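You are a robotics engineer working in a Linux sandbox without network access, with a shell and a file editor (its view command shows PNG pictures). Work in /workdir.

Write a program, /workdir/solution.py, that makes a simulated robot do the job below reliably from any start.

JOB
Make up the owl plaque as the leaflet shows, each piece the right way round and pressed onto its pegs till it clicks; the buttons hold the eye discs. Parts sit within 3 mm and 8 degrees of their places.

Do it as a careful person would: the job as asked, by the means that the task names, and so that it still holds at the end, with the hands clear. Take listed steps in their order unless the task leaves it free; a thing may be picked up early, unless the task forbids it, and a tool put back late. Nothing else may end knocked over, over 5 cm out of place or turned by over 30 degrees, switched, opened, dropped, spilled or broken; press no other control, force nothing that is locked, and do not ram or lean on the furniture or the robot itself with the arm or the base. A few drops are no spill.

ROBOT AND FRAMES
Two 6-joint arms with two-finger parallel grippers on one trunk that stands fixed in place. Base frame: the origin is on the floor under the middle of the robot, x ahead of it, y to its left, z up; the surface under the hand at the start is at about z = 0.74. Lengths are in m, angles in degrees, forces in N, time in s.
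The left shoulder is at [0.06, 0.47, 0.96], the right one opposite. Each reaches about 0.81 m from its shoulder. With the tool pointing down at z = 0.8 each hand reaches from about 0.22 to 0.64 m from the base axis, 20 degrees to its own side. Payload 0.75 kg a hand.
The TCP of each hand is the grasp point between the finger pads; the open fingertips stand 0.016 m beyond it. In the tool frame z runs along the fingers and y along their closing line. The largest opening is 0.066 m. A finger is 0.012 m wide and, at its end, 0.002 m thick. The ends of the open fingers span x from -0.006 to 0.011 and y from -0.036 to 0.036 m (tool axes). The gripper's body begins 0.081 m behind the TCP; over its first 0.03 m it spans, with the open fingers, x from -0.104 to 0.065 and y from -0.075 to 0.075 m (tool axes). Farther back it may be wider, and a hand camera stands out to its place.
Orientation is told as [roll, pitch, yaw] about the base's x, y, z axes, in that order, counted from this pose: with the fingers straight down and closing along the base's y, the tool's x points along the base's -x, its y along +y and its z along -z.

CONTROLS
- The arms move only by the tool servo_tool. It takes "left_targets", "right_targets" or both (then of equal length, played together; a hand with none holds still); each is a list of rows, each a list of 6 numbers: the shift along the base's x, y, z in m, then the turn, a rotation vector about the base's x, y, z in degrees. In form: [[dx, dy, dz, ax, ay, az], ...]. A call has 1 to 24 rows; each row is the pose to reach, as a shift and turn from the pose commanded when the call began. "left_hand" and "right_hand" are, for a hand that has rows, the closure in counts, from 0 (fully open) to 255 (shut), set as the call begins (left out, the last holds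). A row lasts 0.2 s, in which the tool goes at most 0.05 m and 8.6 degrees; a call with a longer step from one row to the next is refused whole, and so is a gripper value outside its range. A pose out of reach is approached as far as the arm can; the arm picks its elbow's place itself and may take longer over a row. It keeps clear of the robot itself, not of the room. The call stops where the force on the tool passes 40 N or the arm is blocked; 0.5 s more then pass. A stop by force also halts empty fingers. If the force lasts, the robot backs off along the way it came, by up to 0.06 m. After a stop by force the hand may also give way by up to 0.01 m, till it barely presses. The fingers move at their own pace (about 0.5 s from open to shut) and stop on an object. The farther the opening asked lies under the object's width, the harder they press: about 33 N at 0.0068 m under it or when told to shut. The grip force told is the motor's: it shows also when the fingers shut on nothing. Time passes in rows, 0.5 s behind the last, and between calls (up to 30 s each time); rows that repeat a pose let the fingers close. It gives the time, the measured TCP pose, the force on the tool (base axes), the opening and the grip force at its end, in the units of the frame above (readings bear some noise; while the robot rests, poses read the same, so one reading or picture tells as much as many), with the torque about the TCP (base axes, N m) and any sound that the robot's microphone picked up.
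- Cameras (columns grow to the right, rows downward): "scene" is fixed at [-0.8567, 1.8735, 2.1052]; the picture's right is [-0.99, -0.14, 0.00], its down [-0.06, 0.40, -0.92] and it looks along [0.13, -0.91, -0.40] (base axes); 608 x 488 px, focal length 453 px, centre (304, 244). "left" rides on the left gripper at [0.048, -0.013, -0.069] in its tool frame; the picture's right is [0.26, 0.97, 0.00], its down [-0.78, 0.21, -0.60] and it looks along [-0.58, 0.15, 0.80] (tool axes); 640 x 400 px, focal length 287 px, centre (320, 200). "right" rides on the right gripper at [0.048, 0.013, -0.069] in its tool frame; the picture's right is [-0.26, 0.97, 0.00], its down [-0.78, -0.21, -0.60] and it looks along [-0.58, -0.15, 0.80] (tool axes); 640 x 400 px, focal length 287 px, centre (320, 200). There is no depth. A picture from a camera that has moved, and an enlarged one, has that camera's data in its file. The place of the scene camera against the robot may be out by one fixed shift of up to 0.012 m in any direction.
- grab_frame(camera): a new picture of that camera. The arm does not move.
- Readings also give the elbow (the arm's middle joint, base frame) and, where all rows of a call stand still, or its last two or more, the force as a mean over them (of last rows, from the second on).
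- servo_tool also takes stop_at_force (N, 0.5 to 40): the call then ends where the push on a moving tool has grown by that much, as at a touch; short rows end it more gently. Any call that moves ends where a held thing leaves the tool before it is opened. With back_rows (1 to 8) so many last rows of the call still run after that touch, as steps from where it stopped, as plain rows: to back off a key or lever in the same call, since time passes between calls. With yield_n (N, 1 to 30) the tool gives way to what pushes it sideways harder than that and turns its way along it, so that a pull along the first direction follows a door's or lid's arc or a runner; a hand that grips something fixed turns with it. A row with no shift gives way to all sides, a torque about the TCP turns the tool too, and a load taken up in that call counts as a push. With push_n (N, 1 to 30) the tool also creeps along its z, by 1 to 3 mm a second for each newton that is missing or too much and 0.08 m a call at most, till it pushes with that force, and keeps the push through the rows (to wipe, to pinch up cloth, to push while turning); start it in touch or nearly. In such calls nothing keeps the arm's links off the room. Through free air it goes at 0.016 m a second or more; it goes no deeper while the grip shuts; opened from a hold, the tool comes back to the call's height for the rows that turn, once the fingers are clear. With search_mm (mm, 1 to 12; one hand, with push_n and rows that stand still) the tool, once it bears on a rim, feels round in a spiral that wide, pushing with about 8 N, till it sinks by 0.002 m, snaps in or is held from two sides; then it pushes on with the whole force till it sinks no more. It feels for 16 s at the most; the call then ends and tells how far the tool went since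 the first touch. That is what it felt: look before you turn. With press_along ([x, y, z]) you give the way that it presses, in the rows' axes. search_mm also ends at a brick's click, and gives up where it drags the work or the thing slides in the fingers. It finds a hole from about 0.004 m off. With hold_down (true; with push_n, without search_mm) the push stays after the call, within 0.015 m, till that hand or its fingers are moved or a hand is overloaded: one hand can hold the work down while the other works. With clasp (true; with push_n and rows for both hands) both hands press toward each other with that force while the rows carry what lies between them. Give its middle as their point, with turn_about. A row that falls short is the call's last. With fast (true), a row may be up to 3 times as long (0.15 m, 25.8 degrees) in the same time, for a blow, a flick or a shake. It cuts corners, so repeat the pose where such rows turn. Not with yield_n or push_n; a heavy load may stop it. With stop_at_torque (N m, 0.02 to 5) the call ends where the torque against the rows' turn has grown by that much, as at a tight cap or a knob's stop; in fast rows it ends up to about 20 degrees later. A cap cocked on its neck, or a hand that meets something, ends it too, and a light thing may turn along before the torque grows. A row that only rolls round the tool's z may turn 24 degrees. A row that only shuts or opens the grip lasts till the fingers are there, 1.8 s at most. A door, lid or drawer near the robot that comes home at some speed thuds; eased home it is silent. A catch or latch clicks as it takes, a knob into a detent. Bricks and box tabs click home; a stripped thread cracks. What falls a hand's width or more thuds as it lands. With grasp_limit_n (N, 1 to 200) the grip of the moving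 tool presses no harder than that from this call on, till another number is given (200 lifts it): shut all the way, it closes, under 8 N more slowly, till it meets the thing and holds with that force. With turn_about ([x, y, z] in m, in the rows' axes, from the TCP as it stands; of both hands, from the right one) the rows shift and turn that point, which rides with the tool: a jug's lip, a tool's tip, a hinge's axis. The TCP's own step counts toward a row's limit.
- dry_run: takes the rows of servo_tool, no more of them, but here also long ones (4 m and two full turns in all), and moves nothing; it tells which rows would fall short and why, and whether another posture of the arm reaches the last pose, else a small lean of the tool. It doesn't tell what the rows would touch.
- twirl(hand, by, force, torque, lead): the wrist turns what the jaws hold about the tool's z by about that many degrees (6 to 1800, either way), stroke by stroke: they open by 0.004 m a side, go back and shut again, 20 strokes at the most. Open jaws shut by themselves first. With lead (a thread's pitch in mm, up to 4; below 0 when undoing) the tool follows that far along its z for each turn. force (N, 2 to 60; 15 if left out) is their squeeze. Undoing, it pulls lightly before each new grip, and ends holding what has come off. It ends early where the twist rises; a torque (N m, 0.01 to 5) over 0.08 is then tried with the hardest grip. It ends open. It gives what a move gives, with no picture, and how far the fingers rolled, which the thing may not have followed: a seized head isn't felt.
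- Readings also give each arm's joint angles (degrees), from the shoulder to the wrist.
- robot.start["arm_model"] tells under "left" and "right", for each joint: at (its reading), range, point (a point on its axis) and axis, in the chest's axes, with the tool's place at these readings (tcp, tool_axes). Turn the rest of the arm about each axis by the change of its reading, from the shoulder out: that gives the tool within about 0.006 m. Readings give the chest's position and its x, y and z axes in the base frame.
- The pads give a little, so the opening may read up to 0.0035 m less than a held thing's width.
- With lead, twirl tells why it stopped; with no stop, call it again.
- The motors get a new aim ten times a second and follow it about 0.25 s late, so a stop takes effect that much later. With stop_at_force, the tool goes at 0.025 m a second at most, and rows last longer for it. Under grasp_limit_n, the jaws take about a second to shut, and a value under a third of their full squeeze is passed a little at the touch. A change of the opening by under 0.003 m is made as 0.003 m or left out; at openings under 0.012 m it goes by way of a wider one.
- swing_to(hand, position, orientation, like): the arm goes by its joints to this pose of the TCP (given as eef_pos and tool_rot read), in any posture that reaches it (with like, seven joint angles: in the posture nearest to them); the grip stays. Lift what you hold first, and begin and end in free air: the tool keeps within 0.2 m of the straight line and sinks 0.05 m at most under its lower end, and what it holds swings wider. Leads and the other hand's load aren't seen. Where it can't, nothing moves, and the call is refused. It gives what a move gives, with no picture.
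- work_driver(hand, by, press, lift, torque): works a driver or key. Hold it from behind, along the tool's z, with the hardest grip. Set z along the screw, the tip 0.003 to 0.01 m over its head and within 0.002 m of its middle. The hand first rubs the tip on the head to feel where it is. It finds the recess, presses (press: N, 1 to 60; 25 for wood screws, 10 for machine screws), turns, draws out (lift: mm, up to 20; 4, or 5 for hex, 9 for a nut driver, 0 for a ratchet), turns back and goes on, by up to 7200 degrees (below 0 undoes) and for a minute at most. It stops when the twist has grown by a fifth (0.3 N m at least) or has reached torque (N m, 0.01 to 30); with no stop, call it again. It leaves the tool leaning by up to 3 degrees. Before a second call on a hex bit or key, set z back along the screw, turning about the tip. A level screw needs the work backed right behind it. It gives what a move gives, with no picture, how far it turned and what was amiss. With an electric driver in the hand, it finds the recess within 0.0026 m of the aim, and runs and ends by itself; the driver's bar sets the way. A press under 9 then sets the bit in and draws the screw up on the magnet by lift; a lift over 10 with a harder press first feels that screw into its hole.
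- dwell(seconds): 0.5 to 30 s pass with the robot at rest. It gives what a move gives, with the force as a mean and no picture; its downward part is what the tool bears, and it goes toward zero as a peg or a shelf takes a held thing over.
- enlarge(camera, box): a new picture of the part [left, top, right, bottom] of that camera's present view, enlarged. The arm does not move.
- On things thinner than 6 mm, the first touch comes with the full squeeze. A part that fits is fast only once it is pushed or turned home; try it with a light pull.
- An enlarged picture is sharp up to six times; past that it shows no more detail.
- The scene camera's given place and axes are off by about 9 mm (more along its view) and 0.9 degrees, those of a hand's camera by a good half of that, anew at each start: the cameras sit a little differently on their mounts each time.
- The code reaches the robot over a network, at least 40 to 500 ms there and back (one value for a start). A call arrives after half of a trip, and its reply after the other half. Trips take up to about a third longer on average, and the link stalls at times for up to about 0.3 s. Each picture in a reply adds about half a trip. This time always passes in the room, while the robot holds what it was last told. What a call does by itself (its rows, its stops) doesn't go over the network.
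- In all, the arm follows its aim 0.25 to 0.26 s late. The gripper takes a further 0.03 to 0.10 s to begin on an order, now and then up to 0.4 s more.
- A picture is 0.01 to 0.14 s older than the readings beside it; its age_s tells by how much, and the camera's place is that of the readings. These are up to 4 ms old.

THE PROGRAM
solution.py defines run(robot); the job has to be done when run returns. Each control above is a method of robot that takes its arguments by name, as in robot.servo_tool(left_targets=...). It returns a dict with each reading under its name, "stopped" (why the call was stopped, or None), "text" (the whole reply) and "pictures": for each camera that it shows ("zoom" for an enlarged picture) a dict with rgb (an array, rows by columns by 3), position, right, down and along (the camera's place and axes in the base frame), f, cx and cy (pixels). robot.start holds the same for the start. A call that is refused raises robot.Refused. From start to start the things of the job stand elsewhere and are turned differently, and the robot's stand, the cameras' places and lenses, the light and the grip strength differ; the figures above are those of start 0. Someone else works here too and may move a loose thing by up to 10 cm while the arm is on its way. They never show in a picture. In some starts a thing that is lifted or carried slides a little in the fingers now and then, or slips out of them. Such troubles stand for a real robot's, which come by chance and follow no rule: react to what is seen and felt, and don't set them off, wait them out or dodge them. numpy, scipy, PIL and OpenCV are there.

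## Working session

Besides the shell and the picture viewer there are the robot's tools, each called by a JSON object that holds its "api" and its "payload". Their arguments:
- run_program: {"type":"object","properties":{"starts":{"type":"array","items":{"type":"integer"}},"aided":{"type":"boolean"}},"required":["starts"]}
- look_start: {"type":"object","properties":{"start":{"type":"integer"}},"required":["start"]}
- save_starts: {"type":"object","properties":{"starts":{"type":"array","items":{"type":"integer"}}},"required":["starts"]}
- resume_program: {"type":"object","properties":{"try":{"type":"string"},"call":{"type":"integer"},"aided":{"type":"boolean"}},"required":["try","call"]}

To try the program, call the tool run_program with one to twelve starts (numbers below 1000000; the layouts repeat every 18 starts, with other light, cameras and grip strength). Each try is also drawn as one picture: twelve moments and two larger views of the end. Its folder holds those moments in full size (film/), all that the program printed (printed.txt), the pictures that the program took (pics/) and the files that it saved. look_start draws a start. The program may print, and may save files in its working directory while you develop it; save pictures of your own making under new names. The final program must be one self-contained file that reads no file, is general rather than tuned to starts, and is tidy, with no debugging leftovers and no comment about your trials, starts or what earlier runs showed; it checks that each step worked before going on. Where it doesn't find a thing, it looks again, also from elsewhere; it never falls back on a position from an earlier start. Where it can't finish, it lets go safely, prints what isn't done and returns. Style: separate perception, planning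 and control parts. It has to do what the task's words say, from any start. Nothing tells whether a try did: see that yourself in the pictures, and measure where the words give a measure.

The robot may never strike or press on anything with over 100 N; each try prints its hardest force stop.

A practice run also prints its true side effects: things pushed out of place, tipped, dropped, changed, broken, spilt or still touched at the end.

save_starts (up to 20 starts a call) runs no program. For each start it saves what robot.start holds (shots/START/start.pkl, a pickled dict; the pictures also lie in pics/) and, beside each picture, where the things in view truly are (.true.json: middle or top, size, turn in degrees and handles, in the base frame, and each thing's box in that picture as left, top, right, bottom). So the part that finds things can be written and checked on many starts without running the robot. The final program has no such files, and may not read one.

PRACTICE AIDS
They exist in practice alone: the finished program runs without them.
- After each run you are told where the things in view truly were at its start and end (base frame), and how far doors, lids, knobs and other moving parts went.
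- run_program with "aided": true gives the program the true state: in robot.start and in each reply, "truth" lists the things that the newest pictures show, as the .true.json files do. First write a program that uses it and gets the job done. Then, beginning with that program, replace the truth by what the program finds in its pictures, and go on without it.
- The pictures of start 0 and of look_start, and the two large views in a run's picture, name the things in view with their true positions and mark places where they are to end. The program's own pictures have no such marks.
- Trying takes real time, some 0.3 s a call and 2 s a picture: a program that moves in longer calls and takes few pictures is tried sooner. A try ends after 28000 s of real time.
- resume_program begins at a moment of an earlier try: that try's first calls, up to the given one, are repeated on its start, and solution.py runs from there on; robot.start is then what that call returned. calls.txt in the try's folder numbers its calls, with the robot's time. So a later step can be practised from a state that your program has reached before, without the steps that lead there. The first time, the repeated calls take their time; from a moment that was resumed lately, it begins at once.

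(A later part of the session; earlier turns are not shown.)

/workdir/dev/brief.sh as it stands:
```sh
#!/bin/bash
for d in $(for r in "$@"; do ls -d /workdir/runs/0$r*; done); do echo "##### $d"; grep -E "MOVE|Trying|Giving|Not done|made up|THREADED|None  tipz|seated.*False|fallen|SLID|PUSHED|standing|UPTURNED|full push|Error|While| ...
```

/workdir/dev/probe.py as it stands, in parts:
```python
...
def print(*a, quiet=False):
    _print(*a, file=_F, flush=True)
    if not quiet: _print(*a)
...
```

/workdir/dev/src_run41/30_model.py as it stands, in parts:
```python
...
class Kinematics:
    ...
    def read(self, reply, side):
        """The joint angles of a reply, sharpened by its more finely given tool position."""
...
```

```bash
cd /workdir && cat dev/src/*.py > /tmp/clean.py && python - <<'E'
import ast,re,collections
src=open('/tmp/clean.py').read()
t=ast.parse(src)
names=[]
for n in ast.walk(t):
    if isinstance(n,(ast.FunctionDef,ast.ClassDef)): names.append(n.name)
for n in t.body:
    if isinstance(n,ast.Assign):
        for x in ast.walk(n.targets[0]):
            if isinstance(x,ast.Name): names.append(x.id)
    if isinstance(n,ast.ClassDef):
        for m in n.body:
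            if isinstance(m,ast.Assign):
                for x in ast.walk(m.targets[0]):
                    if isinstance(x,ast.Name): names.append(x.id)
for nme in sorted(set(names)):
    c=len(re.findall(r'\b'+nme+r'\b',src))
    if c<2: print('unused',nme)
# unused locals/args
for f in ast.walk(t):
    if isinstance(f,ast.FunctionDef):
        stores={x.id for x in ast.walk(f) if isinstance(x,ast.Name) and isinstance(x.ctx,ast.Store)}
        loads={x.id for x in ast.walk(f) if isinstance(x,ast.Name) and isinstance(x.ctx,ast.Load)}
        args={a.arg for a in f.args.args}
        for u in (stores|args)-loads-{'_','self'}: print(f.name,'unused',u)
print(max(len(l) for l in src.splitlines()))
print([l for l in src.splitlines() if 'open(' in l or 'print(' in l])
E
dev/brief.sh 41
```

```text
seen_from unused lifted
119
['def footprint(shape):', '            room = room_among(apply(thing.pose, footprint(thing.shape)), self.obstacles())', '        points = apply_each(poses, footprint(shape))', '            room = room_among(apply_each(way, footprint(piece.shape)), obstacles).min(axis=-1)', '        print(f"The {move.place.shape.name} has had the full push, though no click was heard.")', '                print(f"Trying again: {trouble}.")', '                print(f"While withdrawing: {trouble}.")', '            print("The owl plaque is made up.")', '            print(f"Giving up: {trouble}.")', '            print("Not done: " + ", ".join(place.shape.name for place in self.open_places(PLACES)) + ".")']
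##### /workdir/runs/041_start107
[32] === MOVE perch right tilt -8 rock 0.0 cost 1.82  clock None
[60] THREADED perch bias [ 0.67  0.35  1.69  0.22 -0.    0.41]
(snap)[79] === MOVE belly left tilt 0 rock 0.0 cost 0.06  clock 126.4
x[114] THREADED belly bias [ 0.55 -0.58  0.87 -0.04  0.01 -0.05]
(snap)[128] === MOVE beak left tilt 0 rock 0.0 cost 0.10  clock 176.6
[151] THREADED beak bias [ 1.26 -0.06  2.64 -0.16 -0.15 -0.05]
(snap)[167] === MOVE wing left tilt 0 rock 0.0 cost 0.10  clock 214.0
[190] THREADED wing bias [ 0.51 -0.51  1.16 -0.08 -0.07  0.05]
(snap)[204] === MOVE wing right tilt 16 rock 0.0 cost 0.99  clock 254.3
x[236] THREADED wing bias [-0.22 -0.06  1.01 -0.07 -0.1  -0.12]
(snap)[252] === MOVE eye disc left tilt -8 rock 0.0 cost 0.34  clock 302.2
[282] THREADED eye disc bias [ 1.22 -0.78  0.74 -0.21 -0.33 -0.1 ]
[285] === MOVE eye disc right tilt -8 rock 0.0 cost 0.48  clock None
xx[349] THREADED eye disc bias [ 0.91  0.77  3.59  0.29 -0.12  0.18]
[380] === MOVE eye button right tilt 8 rock 0.0 cost 0.37  clock None
[403] THREADED eye button bias [-0.38  0.6   0.52 -0.08 -0.14  0.1 ]
(snap)[414] === MOVE eye button left tilt -24 rock 0.0 cost 3.37  clock 492.1
[441] THREADED eye button bias [ 2.03 -0.58  1.65 -0.19 -0.31 -0.04]
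(snap)The owl plaque is made up.
##### /workdir/runs/041_start77
[59] SLID BOARD 0.05 0.04589575405966634
[59] === MOVE perch right tilt 8 rock 0.0 cost 0.59  clock None
x[95] THREADED perch bias [ 0.55  0.8   1.07  0.18 -0.18 -0.09]
(snap)[138] SLID BOARD -0.04589575405966634 0.0027367225956553276
[138] === MOVE belly left tilt 0 rock 0.0 cost 0.06  clock None
xx[184] THREADED belly bias [ 0.2  -0.52  1.47 -0.13  0.06  0.12]
(snap)[201] === MOVE beak left tilt 0 rock 0.0 cost 0.29  clock 292.9
[222] THREADED beak bias [ 1.01 -1.25  1.63 -0.45 -0.16  0.17]
[225] seated beak False
Trying again: the beak is not seen at its place.
[239] fallen [('wing', '(0.3925 0.3506 0.7400 yaw 173.8 tilt 0.0)'), ('eye disc', '(0.2378 -0.1455 0.7400 yaw -0.0 tilt 0.0)'), ('wing', '(0.4935 -0.2250 0.7400 yaw 97.1 
[239] === MOVE beak left tilt 0 rock 0.0 cost -99.99 PRESS (0.0260 -0.0000 0.0090 yaw -0.0 tilt 0.0) clock None
(snap)[252] === MOVE wing right tilt 0 rock 0.0 cost 0.04  clock 373.4
Trying again: the right arm was stopped: stopped in row 5 (right hand): the held thing left the tool; the commanded pose is now the measured one.
[276] === MOVE wing right tilt -8 rock 0.0 cost 0.32  clock None
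[302] THREADED wing bias [ 0.66  0.4   0.93  0.18 -0.06  0.  ]
(snap)[317] === MOVE wing left tilt -8 rock 0.0 cost 0.53  clock 465.1
[344] THREADED wing bias [ 0.78 -1.37  1.2  -0.33 -0.08 -0.42]
(snap)[361] === MOVE eye disc left tilt 0 rock 0.0 cost 0.00  clock 515.7
[388] THREADED eye disc bias [-0.13 -0.14  1.09  0.05  0.02  0.19]
[391] === MOVE eye disc right tilt -8 rock 0.0 cost 0.57  clock None
[419] THREADED eye disc bias [ 0.42  0.58  0.14 -0.   -0.01  0.03]
[422] === MOVE eye button right tilt 8 rock 0.0 cost 0.42  clock None
[445] THREADED eye button bias [ 0.16  0.94  1.4   0.21 -0.18  0.03]
(snap)[456] === MOVE eye button right tilt 24 rock 0.0 cost 2.03  clock 625.4
xxxx[523] THREADED eye button bias [-0.58  0.75  1.1   0.16 -0.12  0.09]
(snap)The owl plaque is made up.
##### /workdir/runs/041_start78
[26] === MOVE perch right tilt 0 rock 0.0 cost 0.05  clock 51.6
[51] THREADED perch bias [ 0.58 -0.08  0.73 -0.02 -0.01 -0.06]
(snap)[68] === MOVE belly left tilt 0 rock 0.0 cost 2.05 LAY DOWN (0.2900 0.0200 0.7400 yaw 90.0 tilt 0.0) clock 115.9
[80] board False (0.4866 -0.1320 0.7400 yaw 6.3 tilt 0.0)  tipz 48.5
[86] === MOVE belly right tilt 0 rock 0.0 cost 0.04  clock 143.5
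x[130] THREADED belly bias [ 0.92  1.64  1.07  0.09 -0.29  0.13]
(snap)[148] === MOVE beak right tilt -16 rock 0.0 cost 2.52  clock 214.6
xx[196] THREADED beak bias [ 1.18  0.49  2.1   0.17 -0.25  0.  ]
(snap)[210] === MOVE wing right tilt 0 rock 0.0 cost 0.03  clock 277.7
[233] THREADED wing bias [ 1.18 -0.34  0.58  0.11 -0.25  0.04]
(snap)[250] === MOVE wing left tilt 0 rock 0.0 cost 2.45 LAY DOWN (0.2900 0.0200 0.7400 yaw 90.0 tilt 0.0) clock 324.8
[262] board False (0.4922 -0.1265 0.7400 yaw 6.3 tilt 0.0)  tipz 49.9
[268] === MOVE wing right tilt -8 rock 0.0 cost 0.44  clock 352.6
xx[324] THREADED wing bias [ 0.95 -0.68 -0.29  0.17 -0.29 -0.25]
(snap)[340] === MOVE eye disc right tilt 16 rock 0.0 cost 0.85  clock 431.4
[370] THREADED eye disc bias [ 1.15  0.47  0.6  -0.01 -0.31  0.03]
[373] === MOVE eye disc left tilt 16 rock 0.0 cost 5.01 LAY DOWN (0.2900 0.0200 0.7400 yaw 30.0 tilt 0.0) clock None
[389] board False (0.4948 -0.1288 0.7400 yaw 6.0 tilt 0.0)  tipz 51.8
[395] === MOVE eye disc right tilt 16 rock 0.0 cost 1.61  clock 513.5
[426] THREADED eye disc bias [ 0.04  0.38  0.18 -0.17 -0.17  0.03]
[429] === MOVE eye button right tilt 8 rock 0.0 cost 0.73  clock None
xxxx[506] THREADED eye button bias [ 0.34 -0.39 -0.02  0.24  0.17 -0.31]
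(snap)[519] === MOVE eye button right tilt 16 rock 0.0 cost 1.61  clock 645.2
[546] THREADED eye button bias [-0.54  0.21 -0.18 -0.02  0.18 -0.02]
(snap)The owl plaque is made up.
##### /workdir/runs/041_start79
[31] === MOVE perch right tilt 0 rock 0.0 cost 0.33  clock None
[57] THREADED perch bias [ 0.19  1.09  0.76  0.1  -0.03  0.22]
(snap)[76] === MOVE belly right tilt -16 rock 0.0 cost 2.09  clock 122.2
[96] THREADED belly bias [ 0.18  0.55  0.98 -0.12  0.12  0.07]
(snap)[113] === MOVE beak left tilt 8 rock 0.0 cost 2.70 LAY DOWN (0.2900 0.0200 0.7400 yaw 30.0 tilt 0.0) clock 157.9
[140] === MOVE beak right tilt 0 rock 0.0 cost 0.07  clock 195.9
xx[191] THREADED beak bias [ 0.31  1.    1.94  0.1  -0.19 -0.14]
(snap)[206] === MOVE wing right tilt 0 rock 0.0 cost 0.10  clock 256.3
[229] THREADED wing bias [ 0.6   0.65  0.94  0.15 -0.05 -0.01]
(snap)[244] === MOVE wing left tilt 8 rock 0.0 cost 0.43  clock 295.7
[250] === MOVE wing left tilt 8 rock 0.0 cost 0.57  clock 308.5
[277] THREADED wing bias [ 0.83 -1.41  1.08 -0.43 -0.14  0.15]
(snap)[292] === MOVE eye disc right tilt 0 rock 0.0 cost 0.00  clock 348.8
x[336] THREADED eye disc bias [ 1.24  1.37  1.3   0.36 -0.37  0.15]
[339] === MOVE eye disc left tilt 16 rock 0.0 cost 1.49  clock None
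[368] THREADED eye disc bias [ 0.3  -0.88  0.82 -0.25  0.04  0.17]
[371] === MOVE eye button right tilt 0 rock 0.0 cost 0.00  clock None
[394] THREADED eye button bias [ 1.99  1.29  1.1   0.28 -0.25 -0.22]
(snap)[406] === MOVE eye button right tilt -8 rock 0.0 cost 0.30  clock 464.2
[431] THREADED eye button bias [ 1.42  0.51  1.43  0.32 -0.38 -0.03]
(snap)The owl plaque is made up.
##### /workdir/runs/041_start80
[29] === MOVE perch right tilt 0 rock 0.0 cost 0.05  clock None
[53] THREADED perch bias [ 0.27  1.31  1.64  0.44 -0.07  0.01]
(snap)[69] === MOVE belly left tilt 16 rock 0.0 cost 1.86  clock 125.0
x[110] THREADED belly bias [ 0.8  -0.63  1.54 -0.2  -0.26  0.19]
(snap)[125] === MOVE beak left tilt 24 rock 0.0 cost 2.36  clock 187.6
[145] THREADED beak bias [ 0.61 -1.07  1.69 -0.09 -0.15 -0.12]
(snap)[159] === MOVE wing right tilt 0 rock 0.0 cost 0.06  clock 228.7
xx[211] THREADED wing bias [ 1.25  0.08  0.47  0.04 -0.02  0.03]
(snap)[226] === MOVE wing left tilt 8 rock 0.0 cost 0.71  clock 305.0
[251] THREADED wing bias [ 0.   -0.08  0.59 -0.07 -0.06 -0.06]
(snap)[265] === MOVE eye disc right tilt 16 rock 0.0 cost 0.91  clock 354.5
xxxxx[368] THREADED eye disc bias [ 0.84  0.87  0.29 -0.01 -0.03  0.1 ]
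[371] === MOVE eye disc right tilt 24 rock 0.0 cost 2.33  clock None
[398] THREADED eye disc bias [ 0.22 -0.43  0.38 -0.12  0.16 -0.08]
[401] === MOVE eye button right tilt 16 rock 0.0 cost 0.90  clock None
[426] THREADED eye button bias [ 0.82  1.72  0.93  0.36 -0.2   0.14]
(snap)[440] === MOVE eye button right tilt 24 rock 0.0 cost 2.30  clock 554.6
xxxx[508] THREADED eye button bias [-0.25  0.86  1.03  0.25 -0.2   0.09]
(snap)The owl plaque is made up.
##### /workdir/runs/041_start81
[64] SLID BOARD 0.03 0.02997348604748279
[64] === MOVE perch right tilt 0 rock 0.0 cost 0.18  clock None
[88] THREADED perch bias [ 0.91  0.42  1.44  0.18  0.01 -0.04]
(snap)[105] === MOVE belly left tilt 0 rock 0.0 cost 0.15  clock 185.9
x[141] THREADED belly bias [ 1.26 -1.32  1.18 -0.34 -0.24  0.08]
(snap)[156] === MOVE beak left tilt 8 rock 0.0 cost 0.65  clock 246.9
[181] THREADED beak bias [ 1.13 -0.92  1.3  -0.38 -0.27 -0.07]
(snap)[194] === MOVE wing right tilt 0 rock 0.0 cost 0.07  clock 296.8
x[232] THREADED wing bias [ 0.6   0.55  1.19  0.05 -0.03 -0.09]
(snap)[245] === MOVE wing left tilt 0 rock 0.0 cost 0.11  clock 360.1
[268] THREADED wing bias [ 1.48 -0.66  0.63 -0.19 -0.18 -0.09]
(snap)[282] === MOVE eye disc right tilt 8 rock 0.0 cost 0.26  clock 408.9
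[310] THREADED eye disc bias [ 0.89  0.17  0.59  0.08 -0.23  0.12]
[313] === MOVE eye disc left tilt 16 rock 0.0 cost 0.88  clock None
[344] THREADED eye disc bias [ 1.5  -0.51  0.83 -0.18 -0.37 -0.09]
[347] === MOVE eye button right tilt -8 rock 0.0 cost 0.31  clock None
[371] THREADED eye button bias [ 0.55  0.44  1.16  0.12 -0.18 -0.17]
(snap)[384] === MOVE eye button left tilt 24 rock 0.0 cost 3.19  clock 540.7
[414] THREADED eye button bias [-0.47  0.07 -0.74 -0.02  0.12  0.18]
(snap)The owl plaque is made up.
##### /workdir/runs/041_start82
[26] === MOVE perch right tilt 0 rock 0.0 cost 0.01  clock 49.2
xxx[84] THREADED perch bias [ 0.9   0.5   1.12 -0.07  0.05  0.38]
(snap)[101] === MOVE belly right tilt 8 rock 0.0 cost 0.39  clock 132.0
[126] THREADED belly bias [ 1.24  2.12  1.13  0.32 -0.23  0.09]
(snap)[141] === MOVE beak right tilt 8 rock 7.5 cost 2.09  clock 178.8
[164] THREADED beak bias [ 0.63  0.66  3.01  0.01 -0.01 -0.04]
(snap)[178] === MOVE wing right tilt 0 rock 0.0 cost 0.14  clock 218.3
[202] THREADED wing bias [ 0.55  1.14  1.01  0.36 -0.13  0.23]
(snap)[216] === MOVE wing left tilt 0 rock 10.5 cost 5.74 LAY DOWN (0.2900 -0.0100 0.7400 yaw 30.0 tilt 0.0) clock 261.9
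[237] === MOVE wing right tilt 0 rock 0.0 cost 0.01  clock 296.3
[266] THREADED wing bias [ 0.16 -0.91  1.28  0.24 -0.17 -0.01]
(snap)[282] === MOVE eye disc right tilt 8 rock 0.0 cost 0.24  clock 345.7
xx[335] THREADED eye disc bias [ 0.9   1.04  0.78  0.09  0.05 -0.13]
[338] === MOVE eye disc left tilt -8 rock 0.0 cost 2.26 LAY DOWN (0.2900 -0.0100 0.7400 yaw -60.0 tilt 0.0) clock None
[362] === MOVE eye disc right tilt 0 rock 0.0 cost 0.00  clock 433.6
x[410] THREADED eye disc bias [ 0.52  0.34  0.32  0.04 -0.25  0.06]
[413] === MOVE eye button right tilt 0 rock 0.0 cost 0.00  clock None
[434] THREADED eye button bias [ 1.08  0.38  1.33  0.07 -0.08  0.19]
(snap)[447] === MOVE eye button right tilt 0 rock 0.0 cost 0.07  clock 516.7
xx[490] THREADED eye button bias [ 0.    0.99  1.19  0.04  0.04 -0.08]
x(snap)The owl plaque is made up.
##### /workdir/runs/041_start83
[32] === MOVE perch right tilt 0 rock 0.0 cost 5.42 LAY DOWN (0.2900 -0.1300 0.7400 yaw 90.0 tilt 0.0) clock None
[52] === MOVE perch left tilt 32 rock 0.0 cost 3.41  clock 107.9
[80] THREADED perch bias [ 0.08  1.7   1.2   0.5  -0.01 -0.09]
(snap)[100] === MOVE belly left tilt 0 rock 0.0 cost 3.33 LAY DOWN (0.2900 0.0800 0.7400 yaw -90.0 tilt 0.0) clock 166.3
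[119] === MOVE belly right tilt 16 rock 0.0 cost 1.23  clock 198.4
x[160] THREADED belly bias [-1.65 -0.61  1.39 -0.07  0.28  0.03]
(snap)[176] === MOVE beak left tilt 16 rock 0.0 cost 1.43  clock 268.3
x[202] held True [ 0.28 -0.36  0.93  2.46  5.27 -0.83] slid
x[221] THREADED beak bias [-1.16  1.78  3.07  0.36  0.31 -0.05]
(snap)[234] === MOVE wing right tilt 0 rock 0.0 cost 0.27  clock 334.3
x[266] THREADED wing bias [-0.68  0.51  1.6   0.    0.12  0.02]
(snap)[281] === MOVE wing left tilt 16 rock 0.0 cost 1.17  clock 391.6
xxx[342] THREADED wing bias [ 0.65  0.46  0.52  0.02  0.11 -0.07]
(snap)[358] === MOVE eye disc right tilt 0 rock 0.0 cost 0.00  clock 475.9
[386] THREADED eye disc bias [-1.19 -0.5   0.92 -0.12  0.34 -0.2 ]
[389] === MOVE eye disc right tilt -8 rock 0.0 cost 0.34  clock None
[420] THREADED eye disc bias [-0.33 -0.14  0.47 -0.14 -0.07 -0.02]
[423] === MOVE eye button right tilt 0 rock 0.0 cost 0.00  clock None
[446] THREADED eye button bias [-0.71 -0.5   0.95 -0.15  0.21  0.03]
(snap)[458] === MOVE eye button right tilt 24 rock 0.0 cost 2.22  clock 591.4
[482] THREADED eye button bias [-1.34 -0.76  1.87 -0.18  0.33  0.16]
(snap)The owl plaque is made up.
##### /workdir/runs/041_start84
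[32] === MOVE perch right tilt 8 rock 0.0 cost 0.22  clock None
x[65] THREADED perch bias [ 0.72 -0.23  0.97  0.03 -0.18 -0.09]
(snap)[85] === MOVE belly left tilt 0 rock 0.0 cost 2.09 LAY DOWN (0.2900 0.0200 0.7400 yaw 60.0 tilt 0.0) clock 137.0
[105] === MOVE belly right tilt 0 rock 0.0 cost 0.03  clock 169.1
[112] === MOVE belly right tilt -16 rock 0.0 cost 1.33  clock 184.4
[136] THREADED belly bias [-0.02  1.37  1.21  0.41 -0.22 -0.26]
(snap)[153] === MOVE beak left tilt -16 rock 0.0 cost 3.43 LAY DOWN (0.2900 -0.0100 0.7400 yaw 60.0 tilt 0.0) clock 224.7
[178] === MOVE beak right tilt 0 rock 0.0 cost 0.00  clock 260.3
[205] THREADED beak bias [ 1.31  1.13  2.04  0.22 -0.21  0.11]
(snap)[217] === MOVE wing right tilt 0 rock 0.0 cost 0.04  clock 306.4
x[250] THREADED wing bias [ 0.03 -0.88  0.12  0.06  0.25  0.19]
(snap)[266] === MOVE wing left tilt 8 rock 0.0 cost 1.64  clock 357.5
xxxxxxxTrying again: the wing does not go onto its pegs.
[375] === MOVE wing right tilt -8 rock 0.0 cost 0.32  clock 460.9
[400] THREADED wing bias [-0.09 -0.19  0.74 -0.12  0.06 -0.03]
(snap)[414] === MOVE eye disc right tilt 0 rock 0.0 cost 0.00  clock 507.1
[439] THREADED eye disc bias [ 0.62  0.1   0.53  0.14 -0.13  0.13]
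[442] === MOVE eye disc left tilt 24 rock 0.0 cost 2.06  clock None
[471] THREADED eye disc bias [ 1.27  0.03  0.04 -0.03 -0.05  0.19]
[474] === MOVE eye button right tilt 0 rock 0.0 cost 0.00  clock None
[498] THREADED eye button bias [ 1.12  1.46  1.33  0.34 -0.49  0.1 ]
(snap)[512] === MOVE eye button right tilt 16 rock 0.0 cost 1.29  clock 618.7
[540] THREADED eye button bias [ 0.02  0.21  0.99  0.19 -0.13  0.07]
(snap)The owl plaque is made up.
##### /workdir/runs/041_start89
[32] === MOVE perch right tilt -8 rock 0.0 cost 1.92  clock None
[59] THREADED perch bias [ 0.07 -0.01  1.1  -0.03 -0.05 -0.12]
(snap)[78] === MOVE belly left tilt 0 rock 0.0 cost 0.06  clock 139.5
[101] THREADED belly bias [ 0.33 -0.15  1.38 -0.07  0.16  0.02]
(snap)[116] === MOVE beak left tilt 0 rock 0.0 cost 0.10  clock 188.9
x[154] THREADED beak bias [ 1.98 -1.27  1.99 -0.35 -0.39  0.15]
(snap)[168] === MOVE wing left tilt 0 rock 0.0 cost 0.10  clock 244.8
[191] THREADED wing bias [ 0.94 -0.59  0.29 -0.14 -0.18  0.06]
(snap)[205] === MOVE wing right tilt 16 rock 0.0 cost 1.10  clock 291.2
[226] THREADED wing bias [ 0.52  0.3   0.62  0.4  -0.28  0.03]
(snap)[241] === MOVE eye disc left tilt -8 rock 0.0 cost 0.34  clock 337.1
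[272] THREADED eye disc bias [ 1.51 -1.45  0.93 -0.29 -0.53 -0.08]
[275] === MOVE eye disc right tilt -8 rock 0.0 cost 0.42  clock None
[302] THREADED eye disc bias [ 0.81  1.13  0.51  0.35 -0.15  0.19]
[333] === MOVE eye button right tilt 8 rock 0.0 cost 0.38  clock None
xxxxxxxTrying again: the eye button does not go onto its pegs.
[437] === MOVE eye button right tilt -8 rock 0.0 cost 0.42  clock 585.0
[458] THREADED eye button bias [-0.12  0.35  0.57 -0.04  0.05  0.23]
(snap)[471] === MOVE eye button left tilt -24 rock 0.0 cost 3.36  clock 628.0
[498] THREADED eye button bias [ 1.28  0.51  1.86  0.01 -0.19 -0.  ]
(snap)The owl plaque is made up.
```

```bash
cd /workdir && cat dev/src/60_job.py
```

```text
# ======================================================================================
# The job
# ======================================================================================

class Job:
    """Surveys the mat, then takes the pieces to their places one after another."""
    # Postures for the left hand (the right one's are mirrored): the tool's x, y and z, its yaw and its lean.
    LOOKOUTS = [(0.30, 0.28, 1.00, 0, 10), (0.45, 0.28, 0.98, 0, 0), (0.33, 0.05, 1.02, 0, 10)]
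    OTHER_LOOKOUTS = [(0.27, 0.42, 0.95, -20, 15), (0.42, 0.42, 0.92, -50, 0), (0.38, 0.15, 0.92, 30, 0),
                      (0.27, 0.12, 0.93, -20, 15), (0.29, 0.15, 0.91, -90, 0)]
    REST = (0.30, 0.46, 1.00, 0, 0)
    # Where a piece is aimed, in turn, while it comes down on top of its pegs; after that it is gripped anew.
    AIMS = np.vstack([np.zeros((3, 2)), oval(0, 0.9, 0.9, 4)[[0, 2, 1, 3]]])
    THREADING_FORCE, PRESSING_FORCES = 6, np.arange(10, 33, 3)
    TRIES_PER_PIECE = 12

    def __init__(self, robot):
        self.robot = robot
        self.calibration = Calibration({side: Kinematics(robot.start, side) for side in SIDES})
        self.scene = Scene(self.calibration)
        self.planner = Planner(self.calibration, self.scene)
        self.hands = {side: Hand(robot, side, self.calibration) for side in SIDES}
        self.hand = None
        self.last_seen = {}
        self.board_drawn = 0

    # ---- moving ----

    def posture(self, side, x, y, z, yaw, lean):
        mirror = 1 if side == "left" else -1
        return self.planner.joints_for(side, viewpoint((x, y * mirror, z), yaw * mirror * DEG, lean * DEG, 0))

    def use(self, side):
        """Work with this hand from now on, once the other is out of its way."""
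        if self.hand not in (None, self.hands[side]):
            self.rest()
        self.hand = self.hands[side]

    def rest(self):
        self.travel(self.posture(self.hand.side, *self.REST))

    def travel(self, joints):
        self.hand.follow(self.planner.path(self.hand.side, self.hand.joints, joints, self.hand.opening))

    def go(self, tool):
        self.travel(self.planner.joints_for(self.hand.side, tool))

    def steer(self, tool, tolerance=np.inf, in_touch=False):
        """A short straight move, repeated a few times until the tool stands within the tolerance."""
        for _ in range(4):
            self.hand.follow(self.planner.line(self.hand.side, self.hand.joints, tool), in_touch)
            if np.linalg.norm(gap_to(self.hand.tool, tool) * [1, 1, 0.6, 0.04, 0.04, 0.04]) < tolerance:
                return

    def rise(self):
        """Lift the hand straight up to the height at which it passes over everything on the mat."""
        tool = self.hand.tool
        self.steer(raised(tool, max(TABLE_Z + CARRY_HEIGHT + TIP_CLEARANCE - apply(tool, FINGERTIP)[2], 5 * MM)))

    def sink(self, tool, start, lead=3 * MM):
        """Lower the tool step by step to a pose, or till it sticks `lead` above its aim; returns its height."""
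        reached = start
        for height in np.r_[np.arange(start, 0.5 * MM, -2 * MM)[1:], 0]:
            self.steer(raised(tool, height), in_touch=True)
            before, reached = reached, gap_to(tool, self.hand.tool)[2]
            if reached > max(height + lead, before - MM) and height < start - 3 * MM:
                break
        return reached

    # ---- looking ----

    def look_from(self, postures):
        views = []
        if self.hand.opening < FULL_OPENING - 5 * MM:
            self.hand.grip(FULL_OPENING)
        for joints in postures:
            self.travel(joints)
            views.append(self.hand.look())
            self.scene.see_board(views[-1])
        return views

    def look_over(self, side, lookouts):
        self.use(side)
        return self.look_from([self.posture(side, *lookout) for lookout in lookouts])

    def look_at(self, side, target):
        self.use(side)
        return self.look_from([self.planner.joints_for(side, tool) for tool in self.planner.views_of(side, target)])

    def survey(self):
        """Calibrate the cameras on the fingers and the arms on the board, and find everything."""
        for side, hand in self.hands.items():
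            view = hand.look(self.robot.start)
            view.hidden[:] = 0
            self.calibration.see_fingers(view, find_fingers(view, hand.opening))
            hand.swing(self.posture(side, *self.REST))
        views = []
        for lookouts in self.LOOKOUTS, self.OTHER_LOOKOUTS:
            for side in SIDES:
                views += self.look_over(side, lookouts)
            if self.scene.board_found:
                break
        else:
            raise Trouble("the back board was not found")
        for side in reversed(SIDES):
            self.scene.leaflet = find_leaflet([view.refresh() for view in views])
            self.look_at(side, self.scene.board[:3, 3])
        self.scene.leaflet = find_leaflet([view.refresh() for view in views])
        self.planner.leaflet_margin = 8 * MM
        self.scene.take_stock(views)

    def seek_near(self, shape, spot):
        """Look closely for a missing piece; one that stands on its edge is pushed over."""
        target = levelled(spot)[:3, 3]
        side = max(SIDES, key=lambda side: (len(self.planner.views_of(side, target)), side == self.hand.side))
        views = self.look_at(side, target)
        self.scene.take_stock(views)
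        if self.scene.missing(shape) and len(views) > 1 and not self.scene.find_fallen(views, shape, target[:2]):
            for patch in self.scene.patches(views, shape, target[:2], 0.12)[:1]:
                self.push_over(patch)
                self.scene.take_stock(self.look_at(side, patch[:3, 3]))

    def seek(self, shape):
        """Look for a missing piece where it was last seen, all over the mat, at likely patches and on the board."""
        if shape in self.last_seen:
            self.seek_near(shape, self.last_seen.pop(shape))
        views = []
        for lookouts, side in itertools.product((self.LOOKOUTS, self.OTHER_LOOKOUTS), SIDES):
            if not self.scene.missing(shape):
                return
            views += self.look_over(side, lookouts)
            self.scene.take_stock(views[-len(lookouts):])
        for spot in self.scene.patches(views, shape)[:2] + [self.scene.board]:
            if self.scene.missing(shape):
                self.seek_near(shape, spot)

    def sight(self):
        """Look at the board and at any piece in the fingers; returns whether the board was seen."""
        view = self.hand.look()
        if self.scene.held and not self.scene.see_held(view):
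            raise Trouble(f"the {self.scene.held.shape.name} does not sit in the fingers as it should")
        return self.scene.see_board(view)

    def hover(self, tool_from):
        """Go to a pose that hangs on the board's, and see the board; from higher up if it does not show."""
        for _ in range(3):
            expected = self.scene.board
            for height in 0, 0.05, 0.1:
                self.go(raised(tool_from(), height))
                if self.sight():
                    break
            else:
                raise Trouble("the board is not where it was")
            if distance(expected, self.scene.board) < 15 * MM:
                if height > 0:
                    self.go(tool_from())
                return
            self.rise()
            if not np.isfinite(self.planner.strain(self.hand.side, tool_from(), self.hand.opening)):
                break
        raise Trouble("the board has been moved")

    # ---- handling things ----

    def slide_board(self, shift):
        """Pinch the board's middle peg and slide the board away from the robot, or back."""
        side, pinching = self.planner.slide(shift)
        self.use(side)
        self.hand.grip(PINCHES[PEG][0].width + PICK_MARGIN)
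        self.hover(lambda: raised(self.scene.board @ pinching, CARRY_HEIGHT))
        self.steer(raised(self.scene.board @ pinching, 14 * MM), 2 * MM)
        self.sight()
        self.steer(self.scene.board @ pinching, 1.2 * MM)
        self.hand.grip(0)
        if not 2 * MM < self.hand.opening < 8 * MM:
            raise Trouble("the fingers missed the board's peg")
        before = self.scene.board
        self.steer(frame((shift, 0, 0)) @ self.hand.tool, in_touch=True)
        self.calibration.restart("board", frame((shift, 0, 0)) @ before)
        self.board_drawn += shift
        self.hand.grip(self.hand.opening + PICK_MARGIN)
        self.rise()
        self.look_at(side, self.scene.board[:3, 3])
        self.board_drawn += self.scene.board[0, 3] - before[0, 3] - shift

    def push_over(self, across):
        """Sweep the shut fingertips across the spot where a piece may stand on its edge."""
        side, first, last = self.planner.sweep(across)
        self.use(side)
        self.hand.grip(0)
        self.go(raised(first, CARRY_HEIGHT))
        self.steer(first, 1.5 * MM)
        self.steer(last)
        self.rise()

    def approach(self, move, tool, opening, heights):
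        """Come down to a pose on a piece, looking from each height; returns the piece, unless it lies otherwise."""
        piece = move.piece._replace(pose=move.source)
        self.scene.loose = self.scene.others(move.piece) + [piece]
        self.calibration.restart("piece", piece.pose)
        self.last_seen[piece.shape] = piece.pose
        self.use(move.grip.side)
        if opening < self.hand.opening - 3 * MM:
            self.hand.grip(opening)
        self.go(raised(piece.pose @ tool, CARRY_HEIGHT))
        if opening > self.hand.opening + 3 * MM:
            self.hand.grip(opening)
        for height in heights + [None]:
            before, piece = piece, self.scene.see_piece(self.hand.look(), piece)
            if piece is None:
                raise Trouble(f"the {before.shape.name} is not seen where it was")
            if not much_the_same(before, piece):
                self.rise()
                return None
            if height is not None:
                self.steer(raised(piece.pose @ tool, height), 2 * MM if height else 1.2 * MM)
        return piece

    def drag(self, move):
        """Set the shut fingertips on a piece and slide it over the mat."""
        pressing = move.grip.pressing(move.piece.shape)
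        piece = self.approach(move, pressing, PEEP_OPENING, [12 * MM])
        if not piece:
            return
        tool = piece.pose @ pressing
        self.hand.grip(0)
        self.steer(raised(tool, 3 * MM), 1.5 * MM)
        for shift in frame(), move.goal @ inverse(move.source):
            self.steer(raised(shift @ tool, -5 * MM), in_touch=True)
        self.steer(raised(self.hand.tool, CARRY_HEIGHT))
        self.hand.grip(PEEP_OPENING)
        dragged = self.scene.see_piece(self.hand.look(), piece)
        if dragged and distance(dragged.pose, piece.pose) < 5 * MM:
            raise Trouble(f"the {piece.shape.name} has not come along")

    def pick(self, move):
        """Take up a piece; returns False, with the scene brought up to date, if it is not as was thought."""
        grip = move.grip
        piece = self.approach(move, grip.taking.pose, grip.pinch.width + PICK_MARGIN, [14 * MM, 0])
        if not piece:
            return False
        self.hand.grip(grip.pinch.width - FIRM_SQUEEZE)
        if not -5 * MM < self.hand.opening - grip.pinch.width < 2 * MM:
            self.scene.loose = self.scene.others(piece)
            self.hand.grip(grip.pinch.width + PICK_MARGIN)
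            self.rise()
            self.push_over(levelled(turned(piece.pose @ grip.axes, np.pi / 2)))
            raise Trouble(f"the fingers missed the {piece.shape.name}")
        in_tool = inverse(self.hand.tool) @ piece.pose @ grip.rocked
        self.scene.take(piece, frame((0, -(in_tool @ grip.axes)[1, 3], 0)) @ in_tool, grip.pinch)
        self.rise()
        return True

    def release(self):
        """Open the fingers a little and lift them off; returns the piece where it was let go."""
        piece = self.scene.held._replace(pose=self.hand.tool @ self.scene.held.pose)
        self.hand.grip(self.hand.opening + 2 * MM + RELEASE_MARGIN)
        self.scene.held, self.last_seen[piece.shape] = None, piece.pose
        self.rise()
        return piece

    def lay_down(self, pose):
        self.go(raised(pose, CARRY_HEIGHT) @ inverse(self.scene.held.pose))
        self.sight()
        tool = pose @ inverse(self.scene.held.pose)
        self.steer(raised(tool, 5 * MM))
        self.sink(raised(tool, -MM), 6 * MM)
        piece = self.release()
        self.scene.loose.append(piece._replace(pose=levelled(piece.pose)))

    def turn_over(self):
        """Stand the held piece on its end, and draw it over that end as it swings in a light grip."""
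        side = self.hand.side
        self.steer(raised(self.hand.tool, self.scene.held.shape.radius))
        way, spot = self.planner.turning_way(side, self.hand.tool)
        self.go(raised(way[0], CARRY_HEIGHT))
        self.steer(raised(way[0], 8 * MM), 2 * MM)
        touch = self.sink(raised(way[0], -8 * MM), 16 * MM) - 8 * MM
        self.hand.grip(self.hand.opening - LIGHT_SQUEEZE)
        joints = np.tile(self.hand.joints, (len(way), 1))
        self.hand.follow(self.planner.joints_for(side, raised(way, touch - 3 * MM), joints), in_touch=True)
        self.scene.loose.append(Thing(self.release().shape, spot))
        self.steer(raised(self.hand.tool, 20 * MM))

    def thread(self, move):
        """Lower the held piece onto its pegs; where it lands on top of them, lift it, look and try again."""
        def tool(height, aim=(0, 0)):
            return self.scene.board @ frame((*aim, height)) @ move.goal @ inverse(self.scene.held.pose)

        over = move.place.peg_height + 3 * MM
        for count, aim in enumerate(self.AIMS):
            if count % 2 == 0:
                self.hover(lambda: tool(max(CARRY_HEIGHT - move.goal[2, 3], over + 19 * MM)))
            self.hover(lambda: tool(over + 4 * MM))
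            self.steer(tool(over, aim), 1.5 * MM)
            lead = np.clip(self.hand.give(self.THREADING_FORCE), 3.5 * MM, 6.5 * MM)
            if self.sink(tool(-2 * MM, aim), over + 2 * MM, lead) < 6 * MM:
                return
            self.calibration.loosen("board")
            self.steer(tool(over + 4 * MM))
        raise Trouble(f"the {move.place.shape.name} does not go onto its pegs")

    def press(self, move):
        """Press on the piece with the shut fingertips, harder and harder; returns whether it has clicked."""
        tool = self.scene.board @ move.goal @ move.grip.pressing(move.place.shape)
        clicks = self.hand.clicks
        self.hand.grip(0)
        self.steer(raised(tool, 5 * MM), 1.5 * MM)
        self.sink(raised(tool, -2 * MM), 7 * MM)
        touching = self.hand.joints
        for force in self.PRESSING_FORCES:
            if self.hand.clicks > clicks:
                break
            self.hand.bear_down(touching, force)
        self.hand.bear_down(touching, 0)
        self.calibration.loosen("board")
        self.rise()
        return self.hand.clicks > clicks

    def inspect(self, place):
        view = self.hand.look()
        if not (self.scene.see_board(view) and self.scene.see_seated(view, place)):
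            raise Trouble(f"the {place.shape.name} is not seen at its place")

    def press_home(self, move):
        """Press till the piece clicks; if it stays silent twice though it is seen at its place, it was home."""
        for _ in range(2):
            if not move.place.clicks or self.press(move):
                return
            self.inspect(move.place)
        print(f"The {move.place.shape.name} has had the full push, though no click was heard.")

    def put_on(self, move):
        """Thread the held piece onto its pegs and press it home."""
        clicks = self.hand.clicks
        self.thread(move)
        self.release()
        self.calibration.loosen("board")
        if self.hand.clicks == clicks:
            self.inspect(move.place)
            self.press_home(move)
        self.scene.filled.append(move.place)

    def press_found(self, move):
        """Press home a piece that was found sitting on its pegs."""
        self.scene.loose, self.last_seen[move.piece.shape] = self.scene.others(move.piece), move.piece.pose
        self.use(move.grip.side)
        self.hand.grip(move.grip.pinch.width + RELEASE_MARGIN)
        self.hover(lambda: raised(self.scene.board @ move.goal @ move.grip.leaving.pose, CARRY_HEIGHT))
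        self.press_home(move)
        self.scene.filled.append(move.place)

    def carry_out(self, move):
        if move.action == PRESS:
            self.press_found(move)
        elif move.action == DRAG:
            self.drag(move)
        elif self.pick(move):
            if move.action == TURN_OVER:
                self.turn_over()
            elif move.action == LAY_DOWN:
                self.lay_down(move.goal)
            else:
                self.put_on(move)

    def recover(self):
        """After trouble: lift the hand clear and lay down what it still holds."""
        held = self.scene.held
        if held and self.hand.opening < self.scene.pinch.width - 6 * MM:
            self.scene.held, self.last_seen[held.shape] = None, self.hand.tool @ held.pose
        elif not held:
            self.hand.grip(self.hand.opening + RELEASE_MARGIN)
        self.calibration.loosen("board")
        self.rise()
        self.hand.swing(self.planner.joints_for(self.hand.side, raised(self.hand.tool, 0.03), self.hand.joints))
        if self.scene.held:
            self.lay_down(self.planner.spot_for_held(self.hand.side, self.hand.tool))

    # ---- the whole ----

    def advance(self, places):
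        """Bring one piece to one of these places, or nearer to it."""
        shape = places[0].shape
        if self.scene.missing(shape):
            self.seek(shape)
        if self.scene.missing(shape) >= len(places):
            raise Trouble(f"no loose {shape.name} was found")
        shift = self.planner.board_shift(places[0], self.board_drawn) if shape in (PERCH, BELLY) else 0
        if abs(shift) > 5 * MM:
            self.slide_board(shift)
        move = self.planner.next_transfer(places)
        try:
            self.carry_out(move)
        except Trouble:
            self.planner.troubles.append(move.grip)
            raise

    def persist(self, action, done, tries):
        """Repeat an action until its aim is reached, getting clear after any trouble."""
        troubled = False
        for _ in range(tries):
            try:
                if troubled:
                    self.recover()
                troubled = False
                action()
            except (Trouble, self.robot.Refused) as trouble:
                print(f"Trying again: {trouble}.")
                troubled = True
            if done():
                return
        raise Trouble("too many tries have failed")

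    def open_places(self, places):
        return [place for place in places if place not in self.scene.filled]

    def withdraw(self):
        """Let go of whatever is held, on the mat if that can be done, and take the hand out of the way."""
        for action in self.recover, self.let_go, self.rest:
            try:
                action()
            except (Trouble, self.robot.Refused) as trouble:
                print(f"While withdrawing: {trouble}.")

    def let_go(self):
        if self.scene.held:
            self.release()

    def run(self):
        try:
            self.survey()
            for step in STEPS:
                self.persist(lambda: self.advance(self.open_places(step)), lambda: not self.open_places(step),
                             self.TRIES_PER_PIECE * len(step))
            self.rest()
            print("The owl plaque is made up.")
        except (Trouble, self.robot.Refused) as trouble:
            print(f"Giving up: {trouble}.")
            if self.hand:
                self.withdraw()
            print("Not done: " + ", ".join(place.shape.name for place in self.open_places(PLACES)) + ".")


def run(robot):
    Job(robot).run()
```

```bash
cd /workdir && cat dev/src/*.py > solution.py && python -c "import ast;ast.parse(open('solution.py').read())" && wc -l solution.py && grep -nE "open\(|truth|pickle|imwrite|np\.save|import " solution.py; cp solution.py dev/clean_run42.py
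```

```text
1996 solution.py
7:import copy
8:import itertools
9:from collections import namedtuple
11:import cv2
12:import numpy as np
13:from scipy import ndimage
14:from scipy.spatial import KDTree
15:from scipy.spatial.transform import Rotation
```

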